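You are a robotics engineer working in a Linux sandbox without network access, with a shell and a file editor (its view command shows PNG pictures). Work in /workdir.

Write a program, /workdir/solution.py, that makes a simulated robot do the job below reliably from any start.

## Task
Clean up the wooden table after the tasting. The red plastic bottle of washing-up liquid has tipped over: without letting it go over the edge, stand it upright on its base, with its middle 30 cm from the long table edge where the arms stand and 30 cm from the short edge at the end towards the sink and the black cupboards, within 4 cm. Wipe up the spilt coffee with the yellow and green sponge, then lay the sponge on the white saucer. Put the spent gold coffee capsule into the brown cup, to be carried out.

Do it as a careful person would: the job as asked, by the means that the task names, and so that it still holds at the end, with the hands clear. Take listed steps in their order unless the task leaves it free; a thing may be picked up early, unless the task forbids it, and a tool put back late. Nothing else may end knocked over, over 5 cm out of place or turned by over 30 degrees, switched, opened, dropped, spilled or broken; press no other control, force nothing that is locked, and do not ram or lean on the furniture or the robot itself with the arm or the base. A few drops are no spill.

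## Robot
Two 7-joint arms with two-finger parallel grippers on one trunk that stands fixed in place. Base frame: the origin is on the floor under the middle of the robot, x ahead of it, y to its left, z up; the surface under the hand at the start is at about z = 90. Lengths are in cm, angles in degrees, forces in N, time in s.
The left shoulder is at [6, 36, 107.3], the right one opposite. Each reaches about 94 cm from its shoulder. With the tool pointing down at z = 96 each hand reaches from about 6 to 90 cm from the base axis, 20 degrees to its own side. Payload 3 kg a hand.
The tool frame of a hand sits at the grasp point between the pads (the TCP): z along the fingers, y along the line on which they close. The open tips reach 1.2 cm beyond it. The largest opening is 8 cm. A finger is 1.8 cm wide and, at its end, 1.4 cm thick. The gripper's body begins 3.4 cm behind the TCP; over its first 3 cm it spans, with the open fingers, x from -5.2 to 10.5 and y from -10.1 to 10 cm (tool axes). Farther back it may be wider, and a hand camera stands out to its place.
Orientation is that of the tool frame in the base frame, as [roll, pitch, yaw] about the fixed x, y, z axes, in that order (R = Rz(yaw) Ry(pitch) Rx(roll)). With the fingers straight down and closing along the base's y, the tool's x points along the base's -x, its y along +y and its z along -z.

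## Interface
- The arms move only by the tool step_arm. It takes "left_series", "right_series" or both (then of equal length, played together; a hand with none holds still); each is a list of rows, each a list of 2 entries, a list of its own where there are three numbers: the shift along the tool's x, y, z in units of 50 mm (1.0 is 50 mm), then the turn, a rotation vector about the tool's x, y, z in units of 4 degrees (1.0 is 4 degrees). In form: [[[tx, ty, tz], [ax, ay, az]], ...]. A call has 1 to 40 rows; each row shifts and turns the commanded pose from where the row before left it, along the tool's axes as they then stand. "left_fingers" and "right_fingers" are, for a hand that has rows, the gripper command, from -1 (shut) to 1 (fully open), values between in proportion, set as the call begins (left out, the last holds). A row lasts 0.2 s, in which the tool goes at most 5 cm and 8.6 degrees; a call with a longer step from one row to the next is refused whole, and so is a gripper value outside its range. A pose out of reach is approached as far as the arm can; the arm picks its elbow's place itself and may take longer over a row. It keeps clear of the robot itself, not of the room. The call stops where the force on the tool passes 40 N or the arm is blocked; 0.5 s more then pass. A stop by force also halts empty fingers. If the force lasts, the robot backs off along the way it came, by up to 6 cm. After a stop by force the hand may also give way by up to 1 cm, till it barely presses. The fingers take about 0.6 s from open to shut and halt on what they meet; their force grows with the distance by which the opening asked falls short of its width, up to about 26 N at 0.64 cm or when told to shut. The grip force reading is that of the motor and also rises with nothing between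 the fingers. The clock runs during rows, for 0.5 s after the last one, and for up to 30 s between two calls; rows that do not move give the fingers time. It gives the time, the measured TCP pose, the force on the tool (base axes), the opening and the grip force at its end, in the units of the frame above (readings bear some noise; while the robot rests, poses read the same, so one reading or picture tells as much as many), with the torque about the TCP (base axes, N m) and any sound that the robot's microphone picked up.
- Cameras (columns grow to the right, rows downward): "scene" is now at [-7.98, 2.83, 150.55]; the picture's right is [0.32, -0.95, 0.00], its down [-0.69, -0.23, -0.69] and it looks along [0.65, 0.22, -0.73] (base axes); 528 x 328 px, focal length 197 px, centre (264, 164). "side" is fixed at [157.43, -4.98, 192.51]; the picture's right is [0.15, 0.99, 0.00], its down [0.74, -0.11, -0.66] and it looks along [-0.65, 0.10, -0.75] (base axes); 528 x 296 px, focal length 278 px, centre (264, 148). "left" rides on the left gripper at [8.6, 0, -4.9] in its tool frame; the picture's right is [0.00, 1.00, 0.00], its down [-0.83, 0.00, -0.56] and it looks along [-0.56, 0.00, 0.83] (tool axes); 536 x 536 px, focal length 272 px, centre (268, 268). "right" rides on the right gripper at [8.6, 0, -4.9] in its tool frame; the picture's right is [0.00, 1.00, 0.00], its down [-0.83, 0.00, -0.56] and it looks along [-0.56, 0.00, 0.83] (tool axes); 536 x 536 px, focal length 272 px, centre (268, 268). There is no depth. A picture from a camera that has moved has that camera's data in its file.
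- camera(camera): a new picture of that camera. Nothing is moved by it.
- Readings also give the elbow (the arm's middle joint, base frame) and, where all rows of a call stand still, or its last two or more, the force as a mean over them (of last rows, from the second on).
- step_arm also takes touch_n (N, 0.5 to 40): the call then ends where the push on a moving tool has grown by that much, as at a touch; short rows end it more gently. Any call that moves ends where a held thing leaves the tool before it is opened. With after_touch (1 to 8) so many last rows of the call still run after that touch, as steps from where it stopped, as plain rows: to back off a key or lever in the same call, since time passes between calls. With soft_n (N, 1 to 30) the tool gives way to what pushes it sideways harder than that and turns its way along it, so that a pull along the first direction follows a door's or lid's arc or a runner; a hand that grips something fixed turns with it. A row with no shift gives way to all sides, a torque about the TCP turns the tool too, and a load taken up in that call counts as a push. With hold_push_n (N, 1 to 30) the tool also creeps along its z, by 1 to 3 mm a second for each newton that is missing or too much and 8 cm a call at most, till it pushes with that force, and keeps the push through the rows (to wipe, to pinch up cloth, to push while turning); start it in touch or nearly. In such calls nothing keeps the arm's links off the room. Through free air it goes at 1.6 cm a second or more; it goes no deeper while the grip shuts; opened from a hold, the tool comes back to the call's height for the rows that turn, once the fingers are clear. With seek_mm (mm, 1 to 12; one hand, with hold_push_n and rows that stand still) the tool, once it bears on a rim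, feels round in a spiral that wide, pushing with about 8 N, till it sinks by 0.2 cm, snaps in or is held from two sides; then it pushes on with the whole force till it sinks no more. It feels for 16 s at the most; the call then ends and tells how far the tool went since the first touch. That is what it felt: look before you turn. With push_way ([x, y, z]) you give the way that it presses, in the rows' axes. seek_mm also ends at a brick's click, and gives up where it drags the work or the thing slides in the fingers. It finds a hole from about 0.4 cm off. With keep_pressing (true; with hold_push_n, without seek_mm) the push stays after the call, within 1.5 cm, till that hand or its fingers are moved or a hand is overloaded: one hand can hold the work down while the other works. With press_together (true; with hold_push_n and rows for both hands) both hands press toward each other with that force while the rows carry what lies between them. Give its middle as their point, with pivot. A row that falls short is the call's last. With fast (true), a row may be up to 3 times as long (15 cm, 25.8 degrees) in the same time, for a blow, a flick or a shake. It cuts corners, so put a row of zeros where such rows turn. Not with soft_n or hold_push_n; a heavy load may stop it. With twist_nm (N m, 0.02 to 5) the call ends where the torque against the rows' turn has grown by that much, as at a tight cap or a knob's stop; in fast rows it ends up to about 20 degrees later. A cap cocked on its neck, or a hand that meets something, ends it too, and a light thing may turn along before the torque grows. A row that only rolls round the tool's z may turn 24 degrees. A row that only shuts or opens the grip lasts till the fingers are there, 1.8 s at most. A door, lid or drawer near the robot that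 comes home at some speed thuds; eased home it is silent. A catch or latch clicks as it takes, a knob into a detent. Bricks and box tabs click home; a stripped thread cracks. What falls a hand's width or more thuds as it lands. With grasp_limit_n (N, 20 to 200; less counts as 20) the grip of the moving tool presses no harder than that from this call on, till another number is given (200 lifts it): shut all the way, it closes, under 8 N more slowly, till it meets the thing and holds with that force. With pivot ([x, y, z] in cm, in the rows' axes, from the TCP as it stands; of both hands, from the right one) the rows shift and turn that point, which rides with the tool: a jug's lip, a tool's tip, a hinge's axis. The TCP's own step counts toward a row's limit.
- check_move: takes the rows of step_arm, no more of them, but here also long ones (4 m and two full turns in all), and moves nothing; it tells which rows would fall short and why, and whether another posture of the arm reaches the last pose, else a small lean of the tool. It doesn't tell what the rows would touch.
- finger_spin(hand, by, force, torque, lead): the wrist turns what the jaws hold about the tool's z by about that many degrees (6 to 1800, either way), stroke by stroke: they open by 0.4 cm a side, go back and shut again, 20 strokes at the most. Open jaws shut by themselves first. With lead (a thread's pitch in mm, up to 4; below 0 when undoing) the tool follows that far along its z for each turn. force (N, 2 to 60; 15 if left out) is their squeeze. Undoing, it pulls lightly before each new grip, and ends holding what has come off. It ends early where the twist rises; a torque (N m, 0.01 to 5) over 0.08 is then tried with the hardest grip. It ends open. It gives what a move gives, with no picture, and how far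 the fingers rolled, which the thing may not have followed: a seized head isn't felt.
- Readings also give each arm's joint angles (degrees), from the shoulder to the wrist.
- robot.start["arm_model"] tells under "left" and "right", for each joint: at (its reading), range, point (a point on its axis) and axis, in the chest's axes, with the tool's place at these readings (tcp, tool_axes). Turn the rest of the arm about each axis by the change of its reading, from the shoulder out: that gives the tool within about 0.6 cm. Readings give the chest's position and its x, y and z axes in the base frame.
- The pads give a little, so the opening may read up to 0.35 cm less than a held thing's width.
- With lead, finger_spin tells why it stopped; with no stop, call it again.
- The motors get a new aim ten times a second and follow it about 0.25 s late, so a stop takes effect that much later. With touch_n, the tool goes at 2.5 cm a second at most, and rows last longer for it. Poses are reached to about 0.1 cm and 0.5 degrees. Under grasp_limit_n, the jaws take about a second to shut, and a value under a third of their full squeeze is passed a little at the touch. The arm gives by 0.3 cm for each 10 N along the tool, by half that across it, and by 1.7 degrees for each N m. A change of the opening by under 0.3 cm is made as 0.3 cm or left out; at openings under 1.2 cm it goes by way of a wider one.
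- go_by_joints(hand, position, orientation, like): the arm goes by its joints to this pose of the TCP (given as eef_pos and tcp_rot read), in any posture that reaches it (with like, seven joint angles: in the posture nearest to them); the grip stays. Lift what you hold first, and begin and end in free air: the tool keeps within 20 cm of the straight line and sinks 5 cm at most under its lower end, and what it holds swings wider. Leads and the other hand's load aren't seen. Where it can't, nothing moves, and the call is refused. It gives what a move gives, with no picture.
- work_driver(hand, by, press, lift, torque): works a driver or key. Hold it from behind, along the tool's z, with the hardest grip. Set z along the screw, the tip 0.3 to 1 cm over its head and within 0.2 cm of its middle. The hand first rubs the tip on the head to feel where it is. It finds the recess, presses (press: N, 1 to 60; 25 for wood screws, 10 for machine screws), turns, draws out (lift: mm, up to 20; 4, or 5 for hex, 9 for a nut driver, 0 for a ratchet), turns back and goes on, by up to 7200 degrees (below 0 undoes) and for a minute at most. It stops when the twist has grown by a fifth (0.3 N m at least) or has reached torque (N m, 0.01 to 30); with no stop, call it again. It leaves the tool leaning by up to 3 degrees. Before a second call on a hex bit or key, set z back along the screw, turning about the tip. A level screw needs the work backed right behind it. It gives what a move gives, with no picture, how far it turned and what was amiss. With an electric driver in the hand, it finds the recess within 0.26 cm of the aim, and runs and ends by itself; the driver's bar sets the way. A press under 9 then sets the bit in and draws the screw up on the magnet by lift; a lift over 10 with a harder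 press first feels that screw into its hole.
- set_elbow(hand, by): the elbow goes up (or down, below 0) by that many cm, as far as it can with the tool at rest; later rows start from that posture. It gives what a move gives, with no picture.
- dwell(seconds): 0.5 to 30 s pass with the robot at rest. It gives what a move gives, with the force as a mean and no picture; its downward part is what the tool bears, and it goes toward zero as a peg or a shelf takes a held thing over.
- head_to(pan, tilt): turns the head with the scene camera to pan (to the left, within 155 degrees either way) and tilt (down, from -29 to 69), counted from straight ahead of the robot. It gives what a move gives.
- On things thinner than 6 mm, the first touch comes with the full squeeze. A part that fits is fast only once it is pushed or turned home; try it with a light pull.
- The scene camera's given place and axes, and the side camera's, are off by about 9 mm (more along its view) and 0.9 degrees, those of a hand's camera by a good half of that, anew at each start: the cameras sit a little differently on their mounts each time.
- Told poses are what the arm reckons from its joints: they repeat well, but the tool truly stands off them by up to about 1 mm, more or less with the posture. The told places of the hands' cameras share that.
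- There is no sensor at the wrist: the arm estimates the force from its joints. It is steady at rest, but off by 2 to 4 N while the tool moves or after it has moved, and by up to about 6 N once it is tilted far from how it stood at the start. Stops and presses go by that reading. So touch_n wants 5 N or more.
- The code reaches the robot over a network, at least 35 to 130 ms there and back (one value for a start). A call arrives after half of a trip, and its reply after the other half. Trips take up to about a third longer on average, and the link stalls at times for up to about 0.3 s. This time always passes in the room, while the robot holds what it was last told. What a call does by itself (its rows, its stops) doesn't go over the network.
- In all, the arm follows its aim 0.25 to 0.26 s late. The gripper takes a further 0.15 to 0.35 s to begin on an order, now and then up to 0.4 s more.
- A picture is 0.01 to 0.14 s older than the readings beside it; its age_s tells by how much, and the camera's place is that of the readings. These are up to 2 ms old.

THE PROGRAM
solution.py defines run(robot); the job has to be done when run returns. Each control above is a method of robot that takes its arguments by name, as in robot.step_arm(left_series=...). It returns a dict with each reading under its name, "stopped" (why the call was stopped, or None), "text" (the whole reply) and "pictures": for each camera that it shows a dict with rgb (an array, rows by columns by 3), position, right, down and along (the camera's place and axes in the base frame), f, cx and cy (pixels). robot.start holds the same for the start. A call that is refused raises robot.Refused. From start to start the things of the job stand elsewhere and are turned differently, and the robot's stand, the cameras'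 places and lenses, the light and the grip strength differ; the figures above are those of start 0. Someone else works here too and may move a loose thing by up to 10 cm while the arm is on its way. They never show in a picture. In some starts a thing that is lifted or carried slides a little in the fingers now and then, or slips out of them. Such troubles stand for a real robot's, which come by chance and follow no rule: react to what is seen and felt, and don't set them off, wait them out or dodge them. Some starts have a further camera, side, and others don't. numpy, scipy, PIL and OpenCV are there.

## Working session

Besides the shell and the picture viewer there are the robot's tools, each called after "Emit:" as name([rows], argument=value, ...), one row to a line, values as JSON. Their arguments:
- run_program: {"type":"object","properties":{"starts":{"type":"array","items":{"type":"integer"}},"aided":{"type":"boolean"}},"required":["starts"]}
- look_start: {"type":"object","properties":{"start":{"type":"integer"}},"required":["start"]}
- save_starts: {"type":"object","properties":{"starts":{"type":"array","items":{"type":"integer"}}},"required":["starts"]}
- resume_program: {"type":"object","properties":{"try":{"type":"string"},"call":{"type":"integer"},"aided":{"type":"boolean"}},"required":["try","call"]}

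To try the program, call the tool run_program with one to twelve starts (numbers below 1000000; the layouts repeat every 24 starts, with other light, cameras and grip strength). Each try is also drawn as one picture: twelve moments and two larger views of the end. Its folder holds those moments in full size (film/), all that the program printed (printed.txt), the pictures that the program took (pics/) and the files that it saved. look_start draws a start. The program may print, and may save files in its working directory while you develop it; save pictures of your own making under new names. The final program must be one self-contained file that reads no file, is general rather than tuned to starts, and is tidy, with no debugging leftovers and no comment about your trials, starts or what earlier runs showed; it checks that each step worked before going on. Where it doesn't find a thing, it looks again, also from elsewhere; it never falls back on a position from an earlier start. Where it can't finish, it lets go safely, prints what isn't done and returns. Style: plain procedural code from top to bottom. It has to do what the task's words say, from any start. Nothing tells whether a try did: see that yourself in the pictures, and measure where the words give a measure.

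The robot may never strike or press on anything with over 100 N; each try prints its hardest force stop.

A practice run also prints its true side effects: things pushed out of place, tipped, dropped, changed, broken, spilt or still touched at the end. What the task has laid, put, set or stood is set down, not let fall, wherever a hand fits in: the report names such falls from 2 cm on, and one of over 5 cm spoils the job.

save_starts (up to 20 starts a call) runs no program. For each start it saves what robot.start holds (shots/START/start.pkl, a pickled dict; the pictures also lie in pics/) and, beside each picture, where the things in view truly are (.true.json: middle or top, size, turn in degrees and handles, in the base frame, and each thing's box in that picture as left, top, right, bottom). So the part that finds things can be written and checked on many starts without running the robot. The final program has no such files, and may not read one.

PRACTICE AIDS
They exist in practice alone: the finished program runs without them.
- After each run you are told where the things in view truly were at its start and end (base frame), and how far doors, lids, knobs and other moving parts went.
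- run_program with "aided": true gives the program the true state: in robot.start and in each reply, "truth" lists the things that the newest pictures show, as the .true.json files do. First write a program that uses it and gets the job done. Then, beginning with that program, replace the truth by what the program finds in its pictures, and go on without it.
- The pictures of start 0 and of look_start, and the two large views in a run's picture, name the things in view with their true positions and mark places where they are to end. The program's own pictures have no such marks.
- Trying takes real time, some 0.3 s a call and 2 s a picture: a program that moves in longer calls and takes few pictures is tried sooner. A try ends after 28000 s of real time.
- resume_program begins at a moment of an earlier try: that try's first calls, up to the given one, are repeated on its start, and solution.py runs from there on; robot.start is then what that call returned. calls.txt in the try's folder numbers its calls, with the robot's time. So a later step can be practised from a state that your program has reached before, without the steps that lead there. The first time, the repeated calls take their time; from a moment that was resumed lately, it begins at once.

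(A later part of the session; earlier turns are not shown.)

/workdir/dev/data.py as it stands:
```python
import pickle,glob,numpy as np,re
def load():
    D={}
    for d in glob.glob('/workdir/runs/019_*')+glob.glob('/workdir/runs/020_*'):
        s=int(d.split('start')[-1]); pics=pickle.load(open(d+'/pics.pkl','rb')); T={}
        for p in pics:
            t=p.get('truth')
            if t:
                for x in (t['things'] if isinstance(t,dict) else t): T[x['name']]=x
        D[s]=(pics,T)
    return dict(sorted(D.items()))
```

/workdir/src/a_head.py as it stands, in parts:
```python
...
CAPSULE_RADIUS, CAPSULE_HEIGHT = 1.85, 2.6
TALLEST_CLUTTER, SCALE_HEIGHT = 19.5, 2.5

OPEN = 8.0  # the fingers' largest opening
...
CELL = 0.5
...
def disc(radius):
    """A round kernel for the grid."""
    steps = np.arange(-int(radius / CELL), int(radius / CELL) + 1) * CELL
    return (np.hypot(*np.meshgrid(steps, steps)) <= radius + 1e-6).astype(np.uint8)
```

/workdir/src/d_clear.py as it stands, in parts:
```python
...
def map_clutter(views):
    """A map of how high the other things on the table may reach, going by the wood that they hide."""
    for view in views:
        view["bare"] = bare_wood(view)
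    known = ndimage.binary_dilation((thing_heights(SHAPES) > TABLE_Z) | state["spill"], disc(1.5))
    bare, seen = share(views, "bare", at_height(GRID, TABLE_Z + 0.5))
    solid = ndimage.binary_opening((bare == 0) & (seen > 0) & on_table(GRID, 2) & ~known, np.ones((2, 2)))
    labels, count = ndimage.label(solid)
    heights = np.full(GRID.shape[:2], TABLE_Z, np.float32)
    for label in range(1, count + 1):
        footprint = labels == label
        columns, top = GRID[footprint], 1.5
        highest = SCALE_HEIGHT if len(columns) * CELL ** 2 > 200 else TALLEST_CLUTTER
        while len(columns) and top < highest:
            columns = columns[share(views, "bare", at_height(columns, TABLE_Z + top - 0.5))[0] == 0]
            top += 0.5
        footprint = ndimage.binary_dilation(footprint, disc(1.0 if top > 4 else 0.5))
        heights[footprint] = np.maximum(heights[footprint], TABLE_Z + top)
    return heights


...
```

View /workdir/dev/m.png

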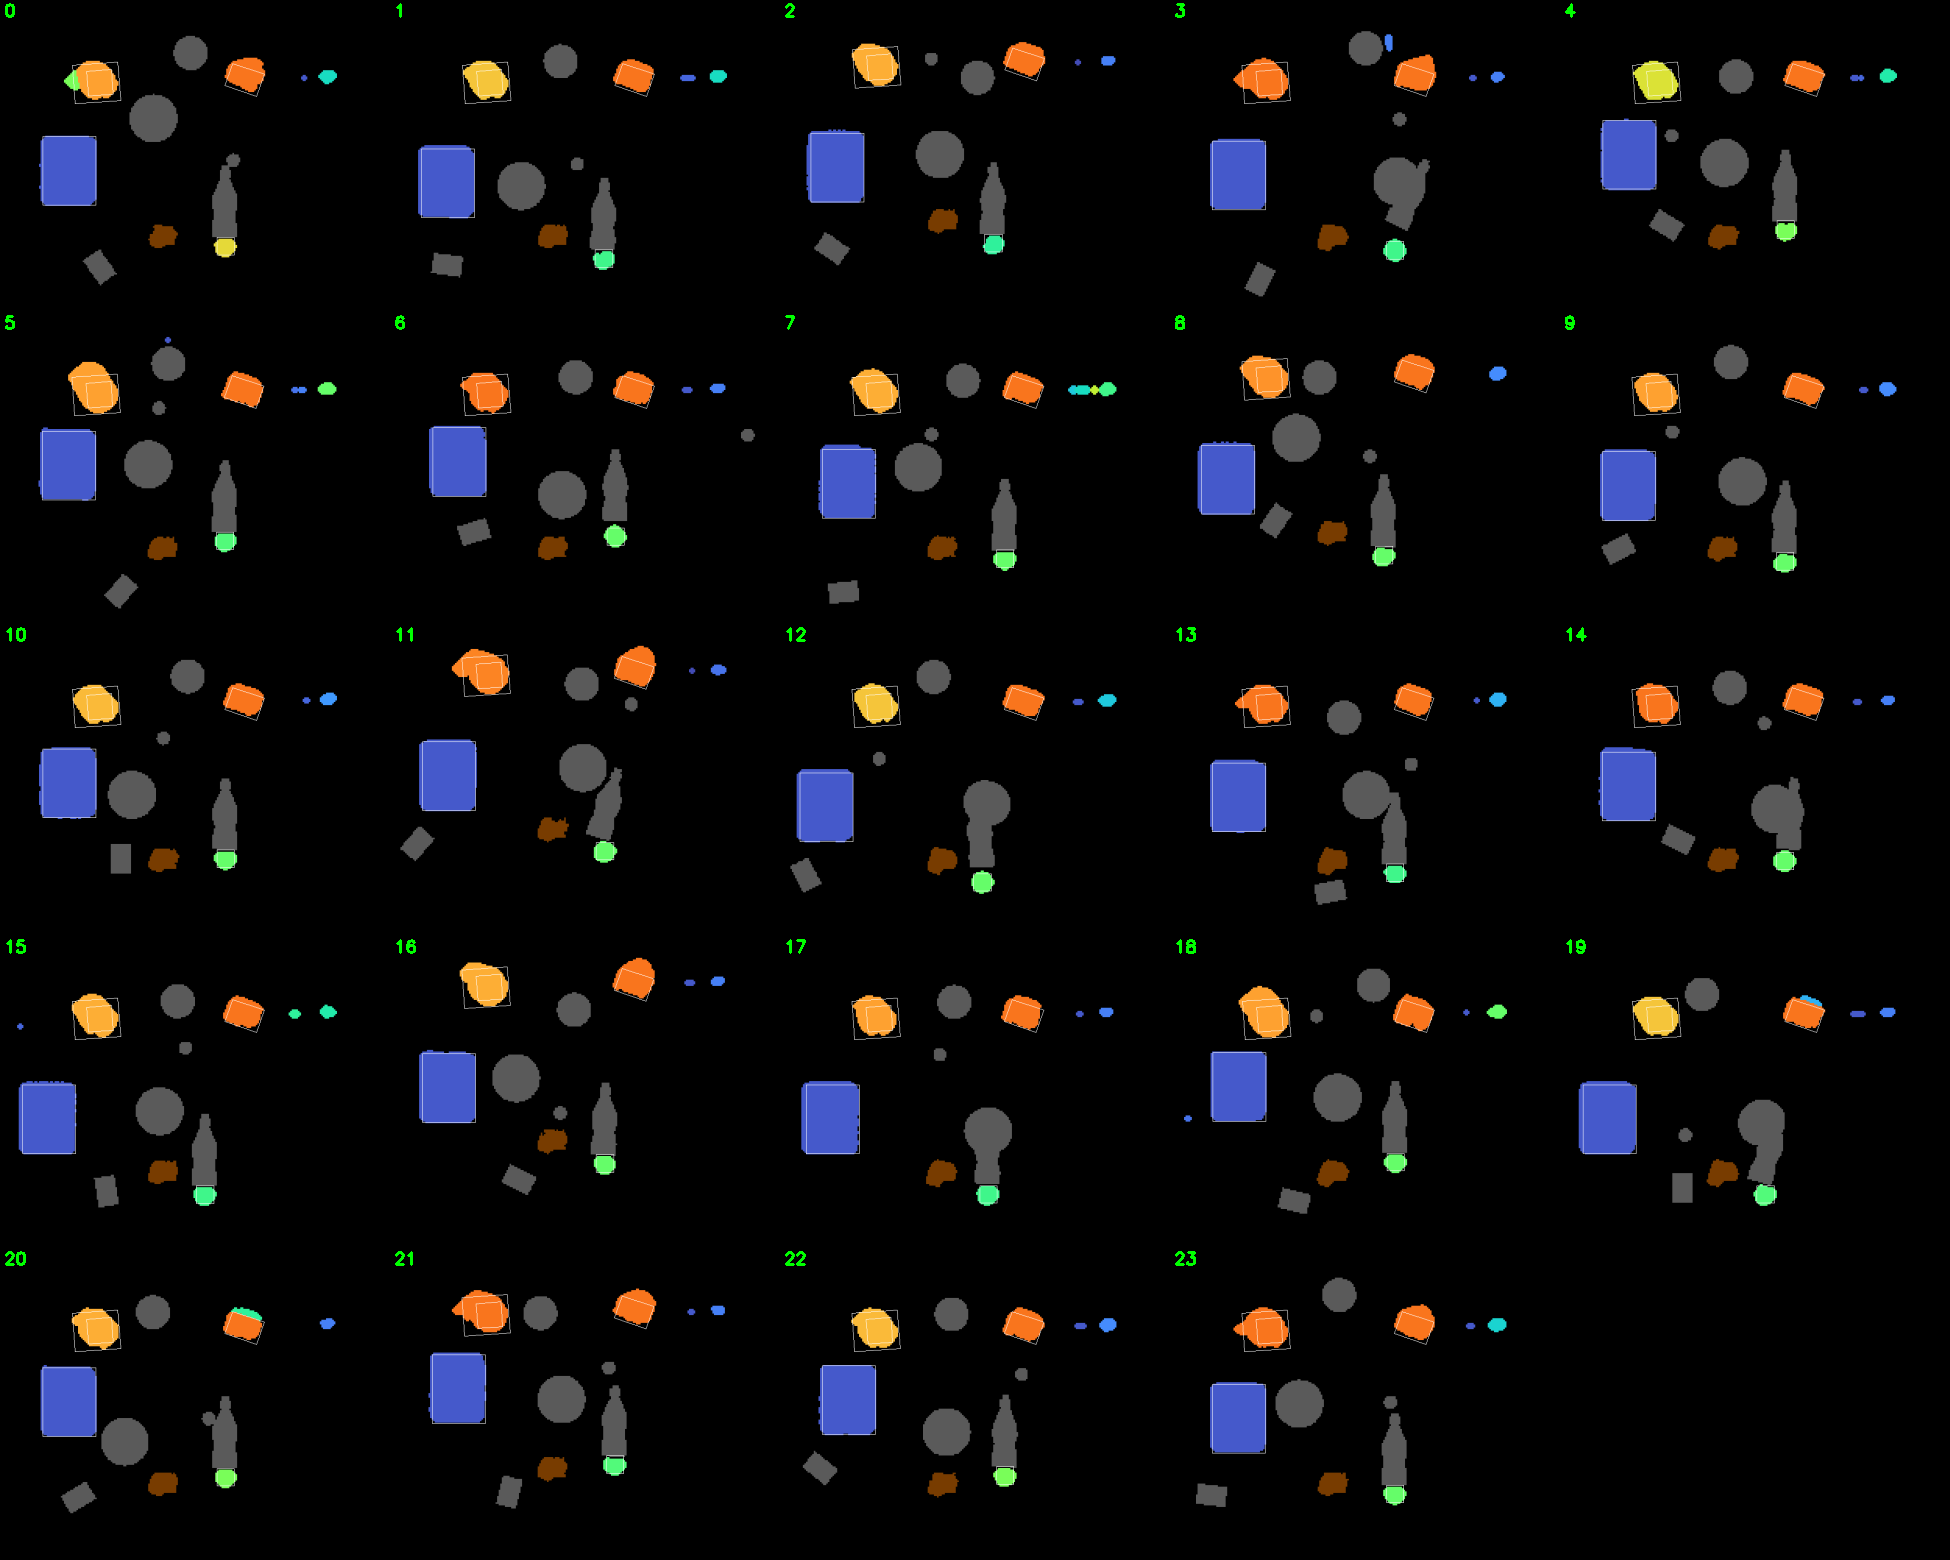

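```bash
cd /workdir && python3 - <<'E'
s=open('src/a_head.py').read()
s=s.replace('''TALLEST_CLUTTER, SCALE_HEIGHT = 19.5, 2.5
''','''# How high another thing can be, by the area that it covers: up to the tamper, up to the bag and the jug, the scale.
CLUTTER_HEIGHTS = ((40, 9.0), (200, 19.5), (np.inf, 2.5))
''')
open('src/a_head.py','w').write(s)
s=open('src/d_clear.py').read()
s=s.replace("highest = SCALE_HEIGHT if len(columns) * CELL ** 2 > 200 else TALLEST_CLUTTER","highest = next(height for area, height in CLUTTER_HEIGHTS if len(columns) * CELL ** 2 < area)")
s=s.replace("disc(1.0 if top > 4 else 0.5)","disc(1.5 if top > 10 else 0.5)")
open('src/d_clear.py','w').write(s)
E
time python3 dev/fake.py
```

```text
L 0 stock 0.9s
    bottle:r p90 o-50 z92.7 [r p-0 o57 z100.1] | top 6.5 {'tamper': 0.6} 1s
    sponge:l p90 o178 z92.2 [l p90 o-158 z92.2] [l p58 o-155 z99.0] [l p90 o-150 z93.2] | top 5.9 {} 2s
    capsule:l p62 o0 z92.0 [l p42 o-18 z95.5] | top 7.1 {} 1s
L 1 stock 0.9s
    bottle:r p90 o-49 z92.6 [r p-0 o57 z100.1] | top 6.4 {'tamper': 0.7} 1s
    sponge:l p90 o41 z92.2 [l p90 o56 z92.2] [l p58 o72 z99.0] [l p90 o33 z93.2] | top 6.3 {} 2s
    capsule:l p70 o0 z92.0 [l p53 o0 z95.2] | top 7.1 {} 1s
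L 2 stock 0.8s
    bottle:r p90 o-42 z92.5 [r p-0 o65 z100.1] | top 6.4 {'tamper': 0.7} 1s
    sponge:l p90 o24 z92.2 [l p90 o45 z92.2] [l p58 o55 z99.0] [l p90 o31 z93.2] | top 5.5 {} 2s
    capsule:l p48 o6 z92.0 [l p53 o-0 z95.2] | top 7.7 {'jug': 0.4} 1s
L 3 stock 0.9s
    bottle:l p90 o-3 z92.9 | top 0.0 {} 1s
    sponge:l p90 o96 z92.2 [l p90 o87 z92.2] [l p58 o138 z99.0] TROUBLE there is no clear way for the sponge [l p90 o96 z92.2] | top 4.8 {'table': 1.7} 2s
    capsule:l p55 o0 z92.0 [l p37 o-24 z95.7] | top 7.1 {} 1s
L 4 stock 0.8s
    bottle:r p90 o-40 z92.6 [r p-0 o58 z100.1] | top 6.5 {'tamper': 0.6} 1s
    sponge:l p90 o51 z92.2 [l p90 o74 z92.2] [l p58 o88 z99.0] [l p90 o58 z93.2] | top 5.5 {} 2s
    capsule:l p62 o66 z92.0 [l p68 o-0 z94.6] | top 7.4 {} 2s
L 5 stock 0.9s
    bottle:r p90 o-0 z92.5 [r p-0 o56 z100.1] | top 6.9 {'tamper': 0.6} 1s
    sponge:r p90 o80 z92.2 [r p90 o98 z92.2] [r p58 o134 z99.0] [r p90 o129 z93.2] | top 6.3 {} 2s
    capsule:r p70 o0 z92.0 [r p42 o0 z95.5] | top 6.9 {} 1s
L 6 stock 0.8s
    capsule:r p62 o0 z92.0 [r p62 o-10 z92.0] | top 6.1 {} 1s
    bottle:r p90 o-30 z92.6 [r p-0 o59 z100.1] | top 6.6 {} 1s
    sponge:l p90 o104 z92.2 [l p90 o-151 z92.2] [l p58 o-130 z99.0] [l p90 o-123 z93.2] | top 6.0 {} 2s
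    capsule:l p62 o0 z92.0 [l p42 o-6 z95.5] | top 7.7 {} 1s
L 7 stock 0.8s
    bottle:r p90 o-25 z92.6 [r p-0 o62 z100.1] | top 6.6 {'tamper': 0.7} 1s
    sponge:r p90 o21 z92.2 [r p90 o43 z92.2] [r p58 o85 z99.0] [r p90 o67 z93.2] | top 5.8 {} 2s
    capsule:r p80 o-24 z92.0 [r p37 o-24 z95.7] | top 6.7 {} 1s
L 8 stock 0.8s
    bottle:r p90 o-42 z92.5 [r p-0 o65 z100.1] | top 6.4 {'tamper': 0.6} 1s
    sponge:l p90 o146 z92.2 [l p90 o109 z92.2] [l p58 o153 z99.0] [l p90 o125 z93.2] | top 5.5 {} 2s
    capsule:l p70 o0 z92.0 [l p47 o36 z95.3] | top 7.0 {} 1s
L 9 stock 0.8s
    bottle:r p90 o-44 z92.5 [r p-0 o58 z100.1] | top 6.4 {'tamper': 0.6} 1s
    sponge:l p90 o86 z92.2 [l p90 o104 z92.2] [l p58 o152 z99.0] [l p90 o140 z93.2] | top 6.4 {} 2s
    capsule:l p55 o66 z92.0 [l p37 o-0 z95.7] | top 12.8 {} 1s
L 10 stock 0.8s
    bottle:r p90 o-41 z92.4 [r p-0 o58 z100.1] | top 6.4 {'tamper': 0.8} 1s
    sponge:l p90 o178 z92.2 [l p90 o169 z92.2] [l p58 o174 z99.0] [l p90 o153 z93.2] | top 5.5 {} 2s
    capsule:l p62 o0 z92.0 [l p37 o-12 z96.2] | top 6.9 {} 1s
L 11 stock 0.8s
    capsule:r p48 o18 z92.0 [r p48 o72 z92.0] | top 10.1 {'bag': 1.6} 1s
    bottle:r p90 o-53 z92.6 [r p-0 o56 z100.1] | top 6.4 {'tamper': 1.0} 1s
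    sponge:l p90 o106 z92.2 [l p90 o107 z92.2] [l p58 o151 z99.0] [l p90 o144 z93.2] | top 6.2 {} 2s
    capsule:l p80 o0 z92.0 [l p42 o0 z95.5] | top 6.7 {} 1s
L 12 stock 0.8s
    bottle:r p90 o-47 z92.7 | top 0.0 {} 1s
    sponge:l p90 o-20 z92.2 [l p90 o105 z92.2] [l p58 o-164 z99.0] TROUBLE there is no clear way for the sponge [l p90 o-20 z92.2] | top 4.8 {'scale': 1.7, 'table': 1.7} 2s
    capsule:l p62 o0 z92.0 [l p42 o24 z95.5] | top 7.0 {} 1s
L 13 stock 0.9s
    bottle:r p89 o-44 z92.7 [r p-0 o58 z100.1] | top 6.5 {'tamper': 0.7} 1s
    sponge:r p90 o32 z92.2 [r p90 o32 z92.2] [r p58 o69 z99.0] [r p90 o78 z93.2] | top 5.5 {} 2s
    capsule:l p70 o0 z92.0 [l p78 o0 z94.4] | top 8.1 {} 2s
L 14 stock 0.8s
    bottle:r p90 o-29 z92.9 | top 0.0 {} 1s
    sponge:l p90 o-104 z92.2 [l p90 o-71 z92.2] [l p58 o-89 z99.0] TROUBLE there is no clear way for the sponge [l p90 o-104 z92.2] | top 4.8 {'table': 1.7} 2s
    capsule:l p62 o24 z92.0 [l p47 o6 z95.3] | top 7.2 {} 1s
L 15 stock 0.9s
    bottle:r p90 o-34 z92.6 [r p-0 o62 z100.1] | top 6.5 {'tamper': 0.7} 1s
    sponge:l p90 o38 z92.2 [l p90 o68 z92.2] [l p58 o59 z99.0] [l p90 o31 z93.2] | top 5.5 {} 2s
    capsule:r p62 o0 z92.0 [r p37 o-12 z96.2] | top 6.9 {} 1s
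L 16 stock 0.9s
    bottle:r p90 o-35 z92.5 [r p-0 o61 z100.1] | top 6.6 {'tamper': 0.6} 1s
    sponge:l p90 o86 z92.2 [l p90 o20 z92.2] [l p58 o37 z99.0] [l p90 o10 z93.2] | top 5.5 {'tamper': 0.9} 2s
    capsule:r p62 o0 z92.0 [r p37 o-0 z96.9] | top 6.9 {} 1s
L 17 stock 0.8s
    bottle:r p84 o-41 z94.0 [r p-0 o60 z100.1] | top 6.7 {'tamper': 1.5} 1s
    sponge:l p90 o164 z92.2 [l p90 o-138 z92.2] [l p58 o-142 z99.0] [l p90 o-126 z93.2] | top 5.5 {} 2s
    capsule:l p62 o0 z92.0 [l p47 o0 z95.3] | top 7.8 {} 1s
L 18 stock 0.8s
    bottle:r p90 o0 z92.7 [r p-0 o56 z100.1] | top 6.9 {'tamper': 0.7} 1s
    sponge:r p90 o23 z92.2 [r p90 o48 z92.2] [r p58 o134 z99.0] [r p90 o133 z93.2] | top 6.9 {} 2s
    capsule:r p62 o24 z92.0 [r p37 o-37 z96.9] | top 6.9 {'bag': 1.3} 1s
L 19 stock 0.8s
    bottle:r p90 o-65 z92.6 | top 0.0 {} 1s
    sponge:l p90 o-169 z92.2 [l p90 o130 z92.2] [l p58 o-159 z99.0] TROUBLE there is no clear way for the sponge [l p90 o-169 z92.2] | top 4.8 {'table': 1.7} 2s
    capsule:l p70 o0 z92.0 [l p37 o49 z96.9] | top 6.8 {} 1s
L 20 stock 0.8s
    bottle:r p90 o-32 z92.7 [r p-0 o59 z100.1] | top 6.6 {'tamper': 0.8} 1s
    sponge:l p90 o113 z92.2 [l p90 o73 z92.2] [l p58 o99 z99.0] [l p90 o73 z93.2] | top 5.5 {} 2s
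    capsule:l p70 o0 z92.0 [l p37 o36 z95.7] | top 6.8 {} 1s
L 21 stock 0.8s
    bottle:r p90 o-38 z92.5 [r p-0 o59 z100.1] | top 6.5 {'tamper': 0.5} 1s
    sponge:l p90 o165 z92.2 [l p90 o143 z92.2] [l p58 o160 z99.0] [l p90 o150 z93.2] | top 5.5 {} 2s
    capsule:l p70 o0 z92.0 [l p53 o36 z95.1] | top 7.1 {} 1s
L 22 stock 0.8s
    bottle:r p90 o-32 z92.5 [r p-0 o60 z100.1] | top 7.7 {'tamper': 0.6} 1s
    sponge:l p90 o29 z92.2 [l p90 o119 z92.2] [l p58 o99 z99.0] [l p90 o71 z93.2] | top 5.6 {} 2s
    capsule:l p62 o-6 z92.0 [l p47 o0 z95.3] | top 7.2 {} 1s
L 23 stock 0.8s
    bottle:r p91 o-50 z92.6 [r p-0 o57 z100.1] | top 6.4 {'tamper': 0.8} 1s
    sponge:l p90 o32 z92.2 [l p90 o90 z92.2] [l p58 o151 z99.0] [l p90 o128 z93.2] | top 6.3 {} 2s
    capsule:l p62 o0 z92.0 [l p37 o-0 z95.7] | top 6.9 {} 1s
real	2m10.400s
user	2m10.847s
sys	0m4.274s
```

```bash
cd /workdir && ls -la . src dev && cat dev/build.sh && wc -l src/*.py
```

```text
.:
total 96
drwxr-xr-x  9 agent agent  4096 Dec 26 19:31 .
drwxr-xr-x 22 root  root   4096 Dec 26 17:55 ..
drwxr-xr-x  2 agent agent  4096 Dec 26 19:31 __pycache__
drwxr-xr-x  2 agent agent  4096 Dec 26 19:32 dev
drwxr-xr-x  2 agent agent  4096 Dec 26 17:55 pics
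drwxr-xr-x 56 agent agent  4096 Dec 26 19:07 runs
drwxr-xr-x 42 agent agent  4096 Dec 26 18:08 shots
-rw-r--r--  1 agent agent 59040 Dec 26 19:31 solution.py
drwxr-xr-x  2 agent agent  4096 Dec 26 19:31 src
drwxr-xr-x  3 agent agent  4096 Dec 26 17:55 start0

dev:
total 8184
drwxr-xr-x 2 agent agent    4096 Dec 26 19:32 .
drwxr-xr-x 9 agent agent    4096 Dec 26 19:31 ..
-rwxr-xr-x 1 agent agent     196 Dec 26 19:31 build.sh
-rw-r--r-- 1 agent agent     432 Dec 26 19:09 data.py
-rw-r--r-- 1 agent agent    1800 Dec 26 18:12 e1.py
-rw-r--r-- 1 agent agent     210 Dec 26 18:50 e10.py
-rw-r--r-- 1 agent agent    2180 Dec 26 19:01 e11.py
-rw-r--r-- 1 agent agent    1579 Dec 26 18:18 e2.py
-rw-r--r-- 1 agent agent     799 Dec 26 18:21 e3.py
-rw-r--r-- 1 agent agent    1602 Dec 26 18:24 e4.py
-rw-r--r-- 1 agent agent    1336 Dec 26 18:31 e5.py
-rw-r--r-- 1 agent agent    1094 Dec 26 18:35 e6.py
-rw-r--r-- 1 agent agent     627 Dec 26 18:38 e7.py
-rw-r--r-- 1 agent agent     633 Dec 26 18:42 e8.py
-rw-r--r-- 1 agent agent     973 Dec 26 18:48 e9.py
-rw-r--r-- 1 agent agent    4767 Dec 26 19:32 fake.py
-rw-r--r-- 1 agent agent    1996 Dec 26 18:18 kin0.py
-rw-r--r-- 1 agent agent    2921 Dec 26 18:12 lib0.py
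-rw-r--r-- 1 agent agent  269822 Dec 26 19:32 m.png
-rw-r--r-- 1 agent agent 2415316 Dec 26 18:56 m1.png
-rw-r--r-- 1 agent agent 3134662 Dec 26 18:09 m2.png
-rw-r--r-- 1 agent agent 2401605 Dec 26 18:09 m3.png
-rw-r--r-- 1 agent agent     856 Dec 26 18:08 mont.py
-rw-r--r-- 1 agent agent    4117 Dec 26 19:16 mounts.pkl
-rw-r--r-- 1 agent agent     630 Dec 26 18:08 summ.py
-rw-r--r-- 1 agent agent     777 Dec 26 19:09 t1.py
-rw-r--r-- 1 agent agent     797 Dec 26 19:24 t10.py
-rw-r--r-- 1 agent agent    1271 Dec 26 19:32 t11.py
-rw-r--r-- 1 agent agent     763 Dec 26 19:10 t2.py
-rw-r--r-- 1 agent agent    2390 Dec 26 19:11 t3.py
-rw-r--r-- 1 agent agent    1019 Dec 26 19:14 t4.py
-rw-r--r-- 1 agent agent    1724 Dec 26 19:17 t5.py
-rw-r--r-- 1 agent agent     304 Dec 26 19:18 t6.py
-rw-r--r-- 1 agent agent     857 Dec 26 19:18 t7.py
-rw-r--r-- 1 agent agent    1757 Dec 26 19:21 t8.py
-rw-r--r-- 1 agent agent    2685 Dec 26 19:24 t8b.py
-rw-r--r-- 1 agent agent    1780 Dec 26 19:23 t9.py
-rw-r--r-- 1 agent agent    2643 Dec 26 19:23 t9b.py
-rw-r--r-- 1 agent agent     467 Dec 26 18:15 vis0.py

src:
total 80
drwxr-xr-x 2 agent agent  4096 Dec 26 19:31 .
drwxr-xr-x 9 agent agent  4096 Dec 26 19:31 ..
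-rw-r--r-- 1 agent agent  3883 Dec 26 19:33 a_head.py
-rw-r--r-- 1 agent agent  7685 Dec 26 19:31 b_views.py
-rw-r--r-- 1 agent agent  9669 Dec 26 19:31 c_things.py
-rw-r--r-- 1 agent agent  5211 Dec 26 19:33 d_clear.py
-rw-r--r-- 1 agent agent  6671 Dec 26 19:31 e_arm.py
-rw-r--r-- 1 agent agent  5519 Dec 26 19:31 f_move.py
-rw-r--r-- 1 agent agent 20618 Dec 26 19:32 g_jobs.py
#!/bin/bash
# usage: build.sh [debug]
cd /workdir; cat src/[a-g]_*.py > solution.py
if [ -n "$1" ]; then cat dev/debug.py >> solution.py; fi
python3 -m py_compile solution.py && wc -l solution.py
  116 src/a_head.py
  155 src/b_views.py
  200 src/c_things.py
  105 src/d_clear.py
  142 src/e_arm.py
  136 src/f_move.py
  471 src/g_jobs.py
 1325 total
```

```bash
cd /workdir && cat src/a_head.py src/b_views.py
```

```text
"""Clean up the tasting table: stand the bottle up, wipe the coffee, lay the sponge on
the saucer and put the capsule into the cup.

Lengths are in cm, angles in degrees, forces in N. A pose is (position, rotation matrix).
"""
import itertools

import cv2
import numpy as np
from scipy import ndimage
from scipy.spatial.transform import Rotation

HANDS = ("left", "right")
UP = np.array([0.0, 0.0, 1.0])

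TABLE_Z = 90.0
TABLE_SIZE = np.array([100.0, 120.0])
BOTTLE_GOAL = np.array([30.0, 30.0])  # from the table's near right corner

# The bottle in its own axes: x from the base to the cap, y across its wide side.
# Columns: x, half width, half thickness.
BOTTLE = np.array([[0.0, 3.6, 2.2], [0.5, 3.75, 2.45], [3.5, 3.8, 2.5], [7.0, 3.05, 2.3], [10.0, 3.8, 2.5],
                   [13.0, 3.7, 2.5], [14.5, 3.0, 2.2], [16.5, 2.15, 1.75], [19.0, 1.0, 1.1], [19.4, 1.5, 1.5],
                   [21.1, 1.5, 1.5], [21.2, 0.9, 0.9], [22.5, 0.9, 0.9]])
BOTTLE_WAIST, BOTTLE_BALANCE, BOTTLE_TIP = 7.0, 10.1, 21.9
SPONGE_SIZE = np.array([9.0, 6.0, 3.2])
SAUCER_RADIUS, SAUCER_HEIGHT = 7.45, 2.0
CUP_RADIUS, CUP_HEIGHT = 4.9, 5.9
CUP_SECTION = np.array([[2.4, 0.7], [3.4, 2.0], [4.0, 4.5], [4.2, 6.1], [5.2, 6.1], [5.3, 0.0]])  # radius, height
CAPSULE_RADIUS, CAPSULE_HEIGHT = 1.85, 2.6
# How high another thing can be, by the area that it covers: up to the tamper, up to the bag and the jug, the scale.
CLUTTER_HEIGHTS = ((40, 9.0), (200, 19.5), (np.inf, 2.5))

OPEN = 8.0  # the fingers' largest opening
HIGH = 128.0  # a hand at this height is clear of everything on the table

# The table top is mapped on this grid.
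CELL = 0.5
GRID = np.stack(np.meshgrid(np.arange(5, 140, CELL), np.arange(-105, 110, CELL), indexing="ij"), -1)

state = {}


class Trouble(Exception):
    """A step did not go as planned."""


# ---------------------------------------------------------------- geometry

def turn(vector):
    """Rotation matrix of a rotation vector in degrees."""
    return cv2.Rodrigues(np.radians(np.asarray(vector, float)))[0]


def turn_between(first, second):
    """Rotation vector, in the first frame's axes, that takes it to the second."""
    return Rotation.from_matrix(first.T @ second).as_rotvec(degrees=True)


def compose(pose, inner):
    """A pose given within another pose, in that pose's parent frame."""
    return pose[0] + pose[1] @ inner[0], pose[1] @ inner[1]


def inverse(pose):
    return -pose[0] @ pose[1], pose[1].T


def placed(points, pose):
    return pose[0] + points @ pose[1].T


def shifted(pose, shift):
    return pose[0] + shift, pose[1]


def pointing(heading, pitch):
    """Tool axes with the fingers along a heading, pitched below level, and the camera on their upper side."""
    return turn(heading * UP) @ turn([0, pitch + 90, 0]) @ turn(180 * UP)


def level(heading):
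    return np.array([np.cos(np.radians(heading)), np.sin(np.radians(heading)), 0.0])


def heading_of(vector):
    return np.degrees(np.arctan2(vector[1], vector[0]))


def at_height(points, z):
    """The points' x and y, with the given z."""
    points = np.asarray(points, float)
    return np.concatenate([points[..., :2], np.full(points.shape[:-1] + (1,), float(z))], -1)


def apart(first, second):
    """Horizontal distance."""
    return np.linalg.norm(np.asarray(first)[..., :2] - np.asarray(second)[..., :2], axis=-1)


def lattice(*ranges):
    return np.array(list(itertools.product(*ranges)), float)


def cells_of(points):
    """The grid's two indices for each point."""
    cells = np.rint((points[..., :2] - GRID[0, 0]) / CELL).astype(int)
    return tuple(np.clip(cells[..., axis], 0, GRID.shape[axis] - 1) for axis in (0, 1))


def disc(radius):
    """A round kernel for the grid."""
    steps = np.arange(-int(radius / CELL), int(radius / CELL) + 1) * CELL
    return (np.hypot(*np.meshgrid(steps, steps)) <= radius + 1e-6).astype(np.uint8)


# ---------------------------------------------------------------- pictures

def colour_masks(rgb):
    """Sorts the pixels by their colour relative to the wood, which cancels light and colour cast."""
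    smooth = cv2.GaussianBlur(rgb.astype(np.float32), (0, 0), 0.7) + 4
    r, g, b = smooth.transpose(2, 0, 1)
    warm = (g > 0.6 * r) & (g < 0.95 * r) & (b < 0.6 * r) & (r > 60)
    wood = np.median(smooth[warm], 0) if warm.mean() > 0.03 else np.array([185.0, 140.0, 65.0])
    light = r / wood[0]
    green, blue = g / wood[1] / light, b / wood[2] / light
    return {
        "wood": (green > 0.9) & (green < np.where(r > 250, 1.3, 1.13)) & (blue > 0.68) & (blue < 1.6) & (light > 0.42),
        "dark": light < 0.42,
        "red": green < 0.55,
        "green": (green > 1.6) & (blue > 1.8) & (blue < 1.7 * green),
        "white": (green > 1.1) & (green < 1.42) & (blue > 1.85) & (light > 0.55),
        "coffee": (green > 0.55) & (green < 0.82) & (blue < 0.58),
        "gold": (green > 0.68) & (blue < 0.62) & (light > 0.25),
    }


def make_view(camera, picture, free_rows=None):
    """A picture with its colour masks and its camera's pose. A held thing leaves only the upper rows free."""
    rgb = np.asarray(picture["rgb"])
    rows, columns = np.indices(rgb.shape[:2])
    usable = np.ones(rgb.shape[:2], bool)
    if free_rows:
        usable = rows < free_rows
    elif camera in HANDS:  # leave out the hand's own open fingers and body
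        usable = (rows < 325) | ((rows < 475) & (abs(columns - picture["cx"]) < 65))
    axes = np.array([picture["right"], picture["down"], picture["along"]], float).T
    view = dict(colour_masks(rgb), camera=camera, rgb=rgb, usable=usable, focal=picture["f"],
                centre=np.array([picture["cx"], picture["cy"]]) - 0.5,
                told=(np.array(picture["position"], float), axes))
    apply_mount(view)
    return view


def apply_mount(view):
    """Corrects the told camera pose by how the camera was found to sit on its mount."""
    position, axes = view["told"]
    mount = state["mounts"].get(view["camera"], np.zeros(6))
    view["position"], view["axes"] = position + axes @ mount[:3], axes @ turn(mount[3:])


def project(view, points):
    local = (points - view["position"]) @ view["axes"]
    return view["centre"] + view["focal"] * local[..., :2] / np.maximum(local[..., 2:], 1e-3)


def rays_of(view, pixels):
    rays = np.c_[(np.atleast_2d(pixels) - view["centre"]) / view["focal"], np.ones(len(np.atleast_2d(pixels)))]
    rays = rays @ view["axes"].T
    return rays / np.linalg.norm(rays, axis=1, keepdims=True)


def on_plane(view, pixels, z):
    """Where the rays through these pixels meet the level plane at z."""
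    rays = rays_of(view, pixels)
    return view["position"] + rays * (z - view["position"][2]) / np.minimum(rays[:, 2:], -1e-3)


def sample(view, mask, points):
    """For each point: whether it shows in the mask, and whether the view sees it at all."""
    height, width = mask.shape
    pixels = np.rint(np.clip(project(view, points), -1, 5000)).astype(int)
    columns, rows = np.clip(pixels[..., 0], 0, width - 1), np.clip(pixels[..., 1], 0, height - 1)
    seen = (columns == pixels[..., 0]) & (rows == pixels[..., 1]) & view["usable"][rows, columns]
    return seen & mask[rows, columns], seen


def share(views, colour, points):
    """For each point: in what share of the views that see it it has this colour, and how many see it."""
    shown, seen = np.sum([sample(view, view[colour], points) for view in views], 0)
    return (shown / np.maximum(seen, 1)).astype(np.float32), seen


def wood_grain(view, plane, blur):
    """The wood's pattern as the view shows it on the plane's points, and where it can be trusted."""
    pixels = np.clip(project(view, plane), -9, 5000).astype(np.float32)
    grey = cv2.GaussianBlur(np.log(view["rgb"][..., 1].astype(np.float32) + 4), (0, 0), 0.8)
    grey = cv2.remap(grey, pixels, None, cv2.INTER_LINEAR)
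    wood = (sample(view, view["wood"], plane)[0] & on_table(plane, 1.5)).astype(np.float32)
    wood = cv2.erode(wood, np.ones((5, 5), np.uint8))
    fine, coarse = [cv2.GaussianBlur(grey * wood, (0, 0), size) / (cv2.GaussianBlur(wood, (0, 0), size) + 1e-4)
                    for size in (blur, 3 * blur)]
    steep = view["position"][2] - TABLE_Z > 0.7 * apart(plane, view["position"])
    return fine - coarse, steep & (cv2.GaussianBlur(wood, (0, 0), 2 * blur) > 0.97)


def calibrate_mounts(views):
    """Finds the hand cameras' mounts that make the wood's pattern agree between all views."""
    plane = at_height(GRID, TABLE_Z)
    prior = np.tile([0.4, 0.4, 0.4, 0.4, 0.4, 0.4], 2) ** -2.0
    for blur in (2.5, 2.5, 2.5, 1.5, 1.5, 1.5, 0.8, 0.8, 0.8):
        grains, valid = map(np.array, zip(*[wood_grain(view, plane, blur) for view in views]))
        shared = valid.sum(0) >= 2
        slopes = np.stack(np.gradient(grains, CELL, axis=(1, 2)), -1)[:, shared]
        grains, valid = grains[:, shared], valid[:, shared]
        weights = valid / valid.sum(0)
        slope = np.einsum("vn,vnk->nk", weights, slopes)
        effects = np.zeros(grains.shape + (12,))
        for view, effect in zip(views, effects):
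            sight = plane[shared] - view["position"]
            push = np.c_[slope, -np.sum(slope * sight[:, :2], 1) / sight[:, 2]]
            first = 6 * HANDS.index(view["camera"])
            effect[:, first:first + 6] = np.c_[push @ view["axes"], np.radians(np.cross(sight, push)) @ view["axes"]]
        errors = (grains - np.sum(weights * grains, 0))[valid]
        effects = (effects - np.einsum("vn,vnk->nk", weights, effects))[valid]
        spread = 1.5 * np.median(abs(errors)) + 1e-6
        weighted = effects.T / (1 + (errors / spread) ** 2) / (10 * spread) ** 2
        mounts = np.concatenate([state["mounts"][hand] for hand in HANDS])
        mounts += np.linalg.solve(weighted @ effects + np.diag(prior), weighted @ errors - prior * mounts)
        state["mounts"] = dict(zip(HANDS, mounts.reshape(2, 6)))
        for view in views:
            apply_mount(view)


# ---------------------------------------------------------------- the table

def find_table(views):
    """The table's near right corner and its axes, from its two straight edges there; or None."""
    wood, seen = share(views, "wood", at_height(GRID, TABLE_Z))
    top = ndimage.binary_opening(wood > 0.3, disc(2))
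    labels, count = ndimage.label(top)
    if not count:
        return None
    top = ndimage.binary_fill_holes(labels == 1 + np.bincount(labels[top])[1:].argmax())
    edges = [GRID[top & np.roll((seen > 0) & ~top, 1, axis)] - CELL / 2 for axis in (0, 1)]
    best = (0, None)
    for yaw in np.arange(-25, 25, 0.25):
        axes = turn(yaw * UP)[:2, :2]
        lines = []
        for edge, normal in zip(edges, axes.T):
            offsets = np.sort(edge @ normal)
            ends = np.searchsorted(offsets, offsets + 1.2)
            start = np.argmax(ends - np.arange(len(offsets))) if len(offsets) else 0
            lines.append(offsets[start:ends[start]] if len(offsets) else offsets)
        if min(map(len, lines)) * CELL > 15 and sum(map(len, lines)) > best[0]:
            best = (sum(map(len, lines)), (axes @ [line.mean() for line in lines], axes))
    return best[1]


def table_point(along, across):
    """The point so far from the table's near edge and from its right edge."""
    corner, axes = state["table"]
    return at_height(corner + axes @ [along, across], TABLE_Z)


def on_table(points, margin=0.0):
    corner, axes = state["table"]
    local = (points[..., :2] - corner) @ axes
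    return np.all((local > margin) & (local < TABLE_SIZE - margin), -1)
```

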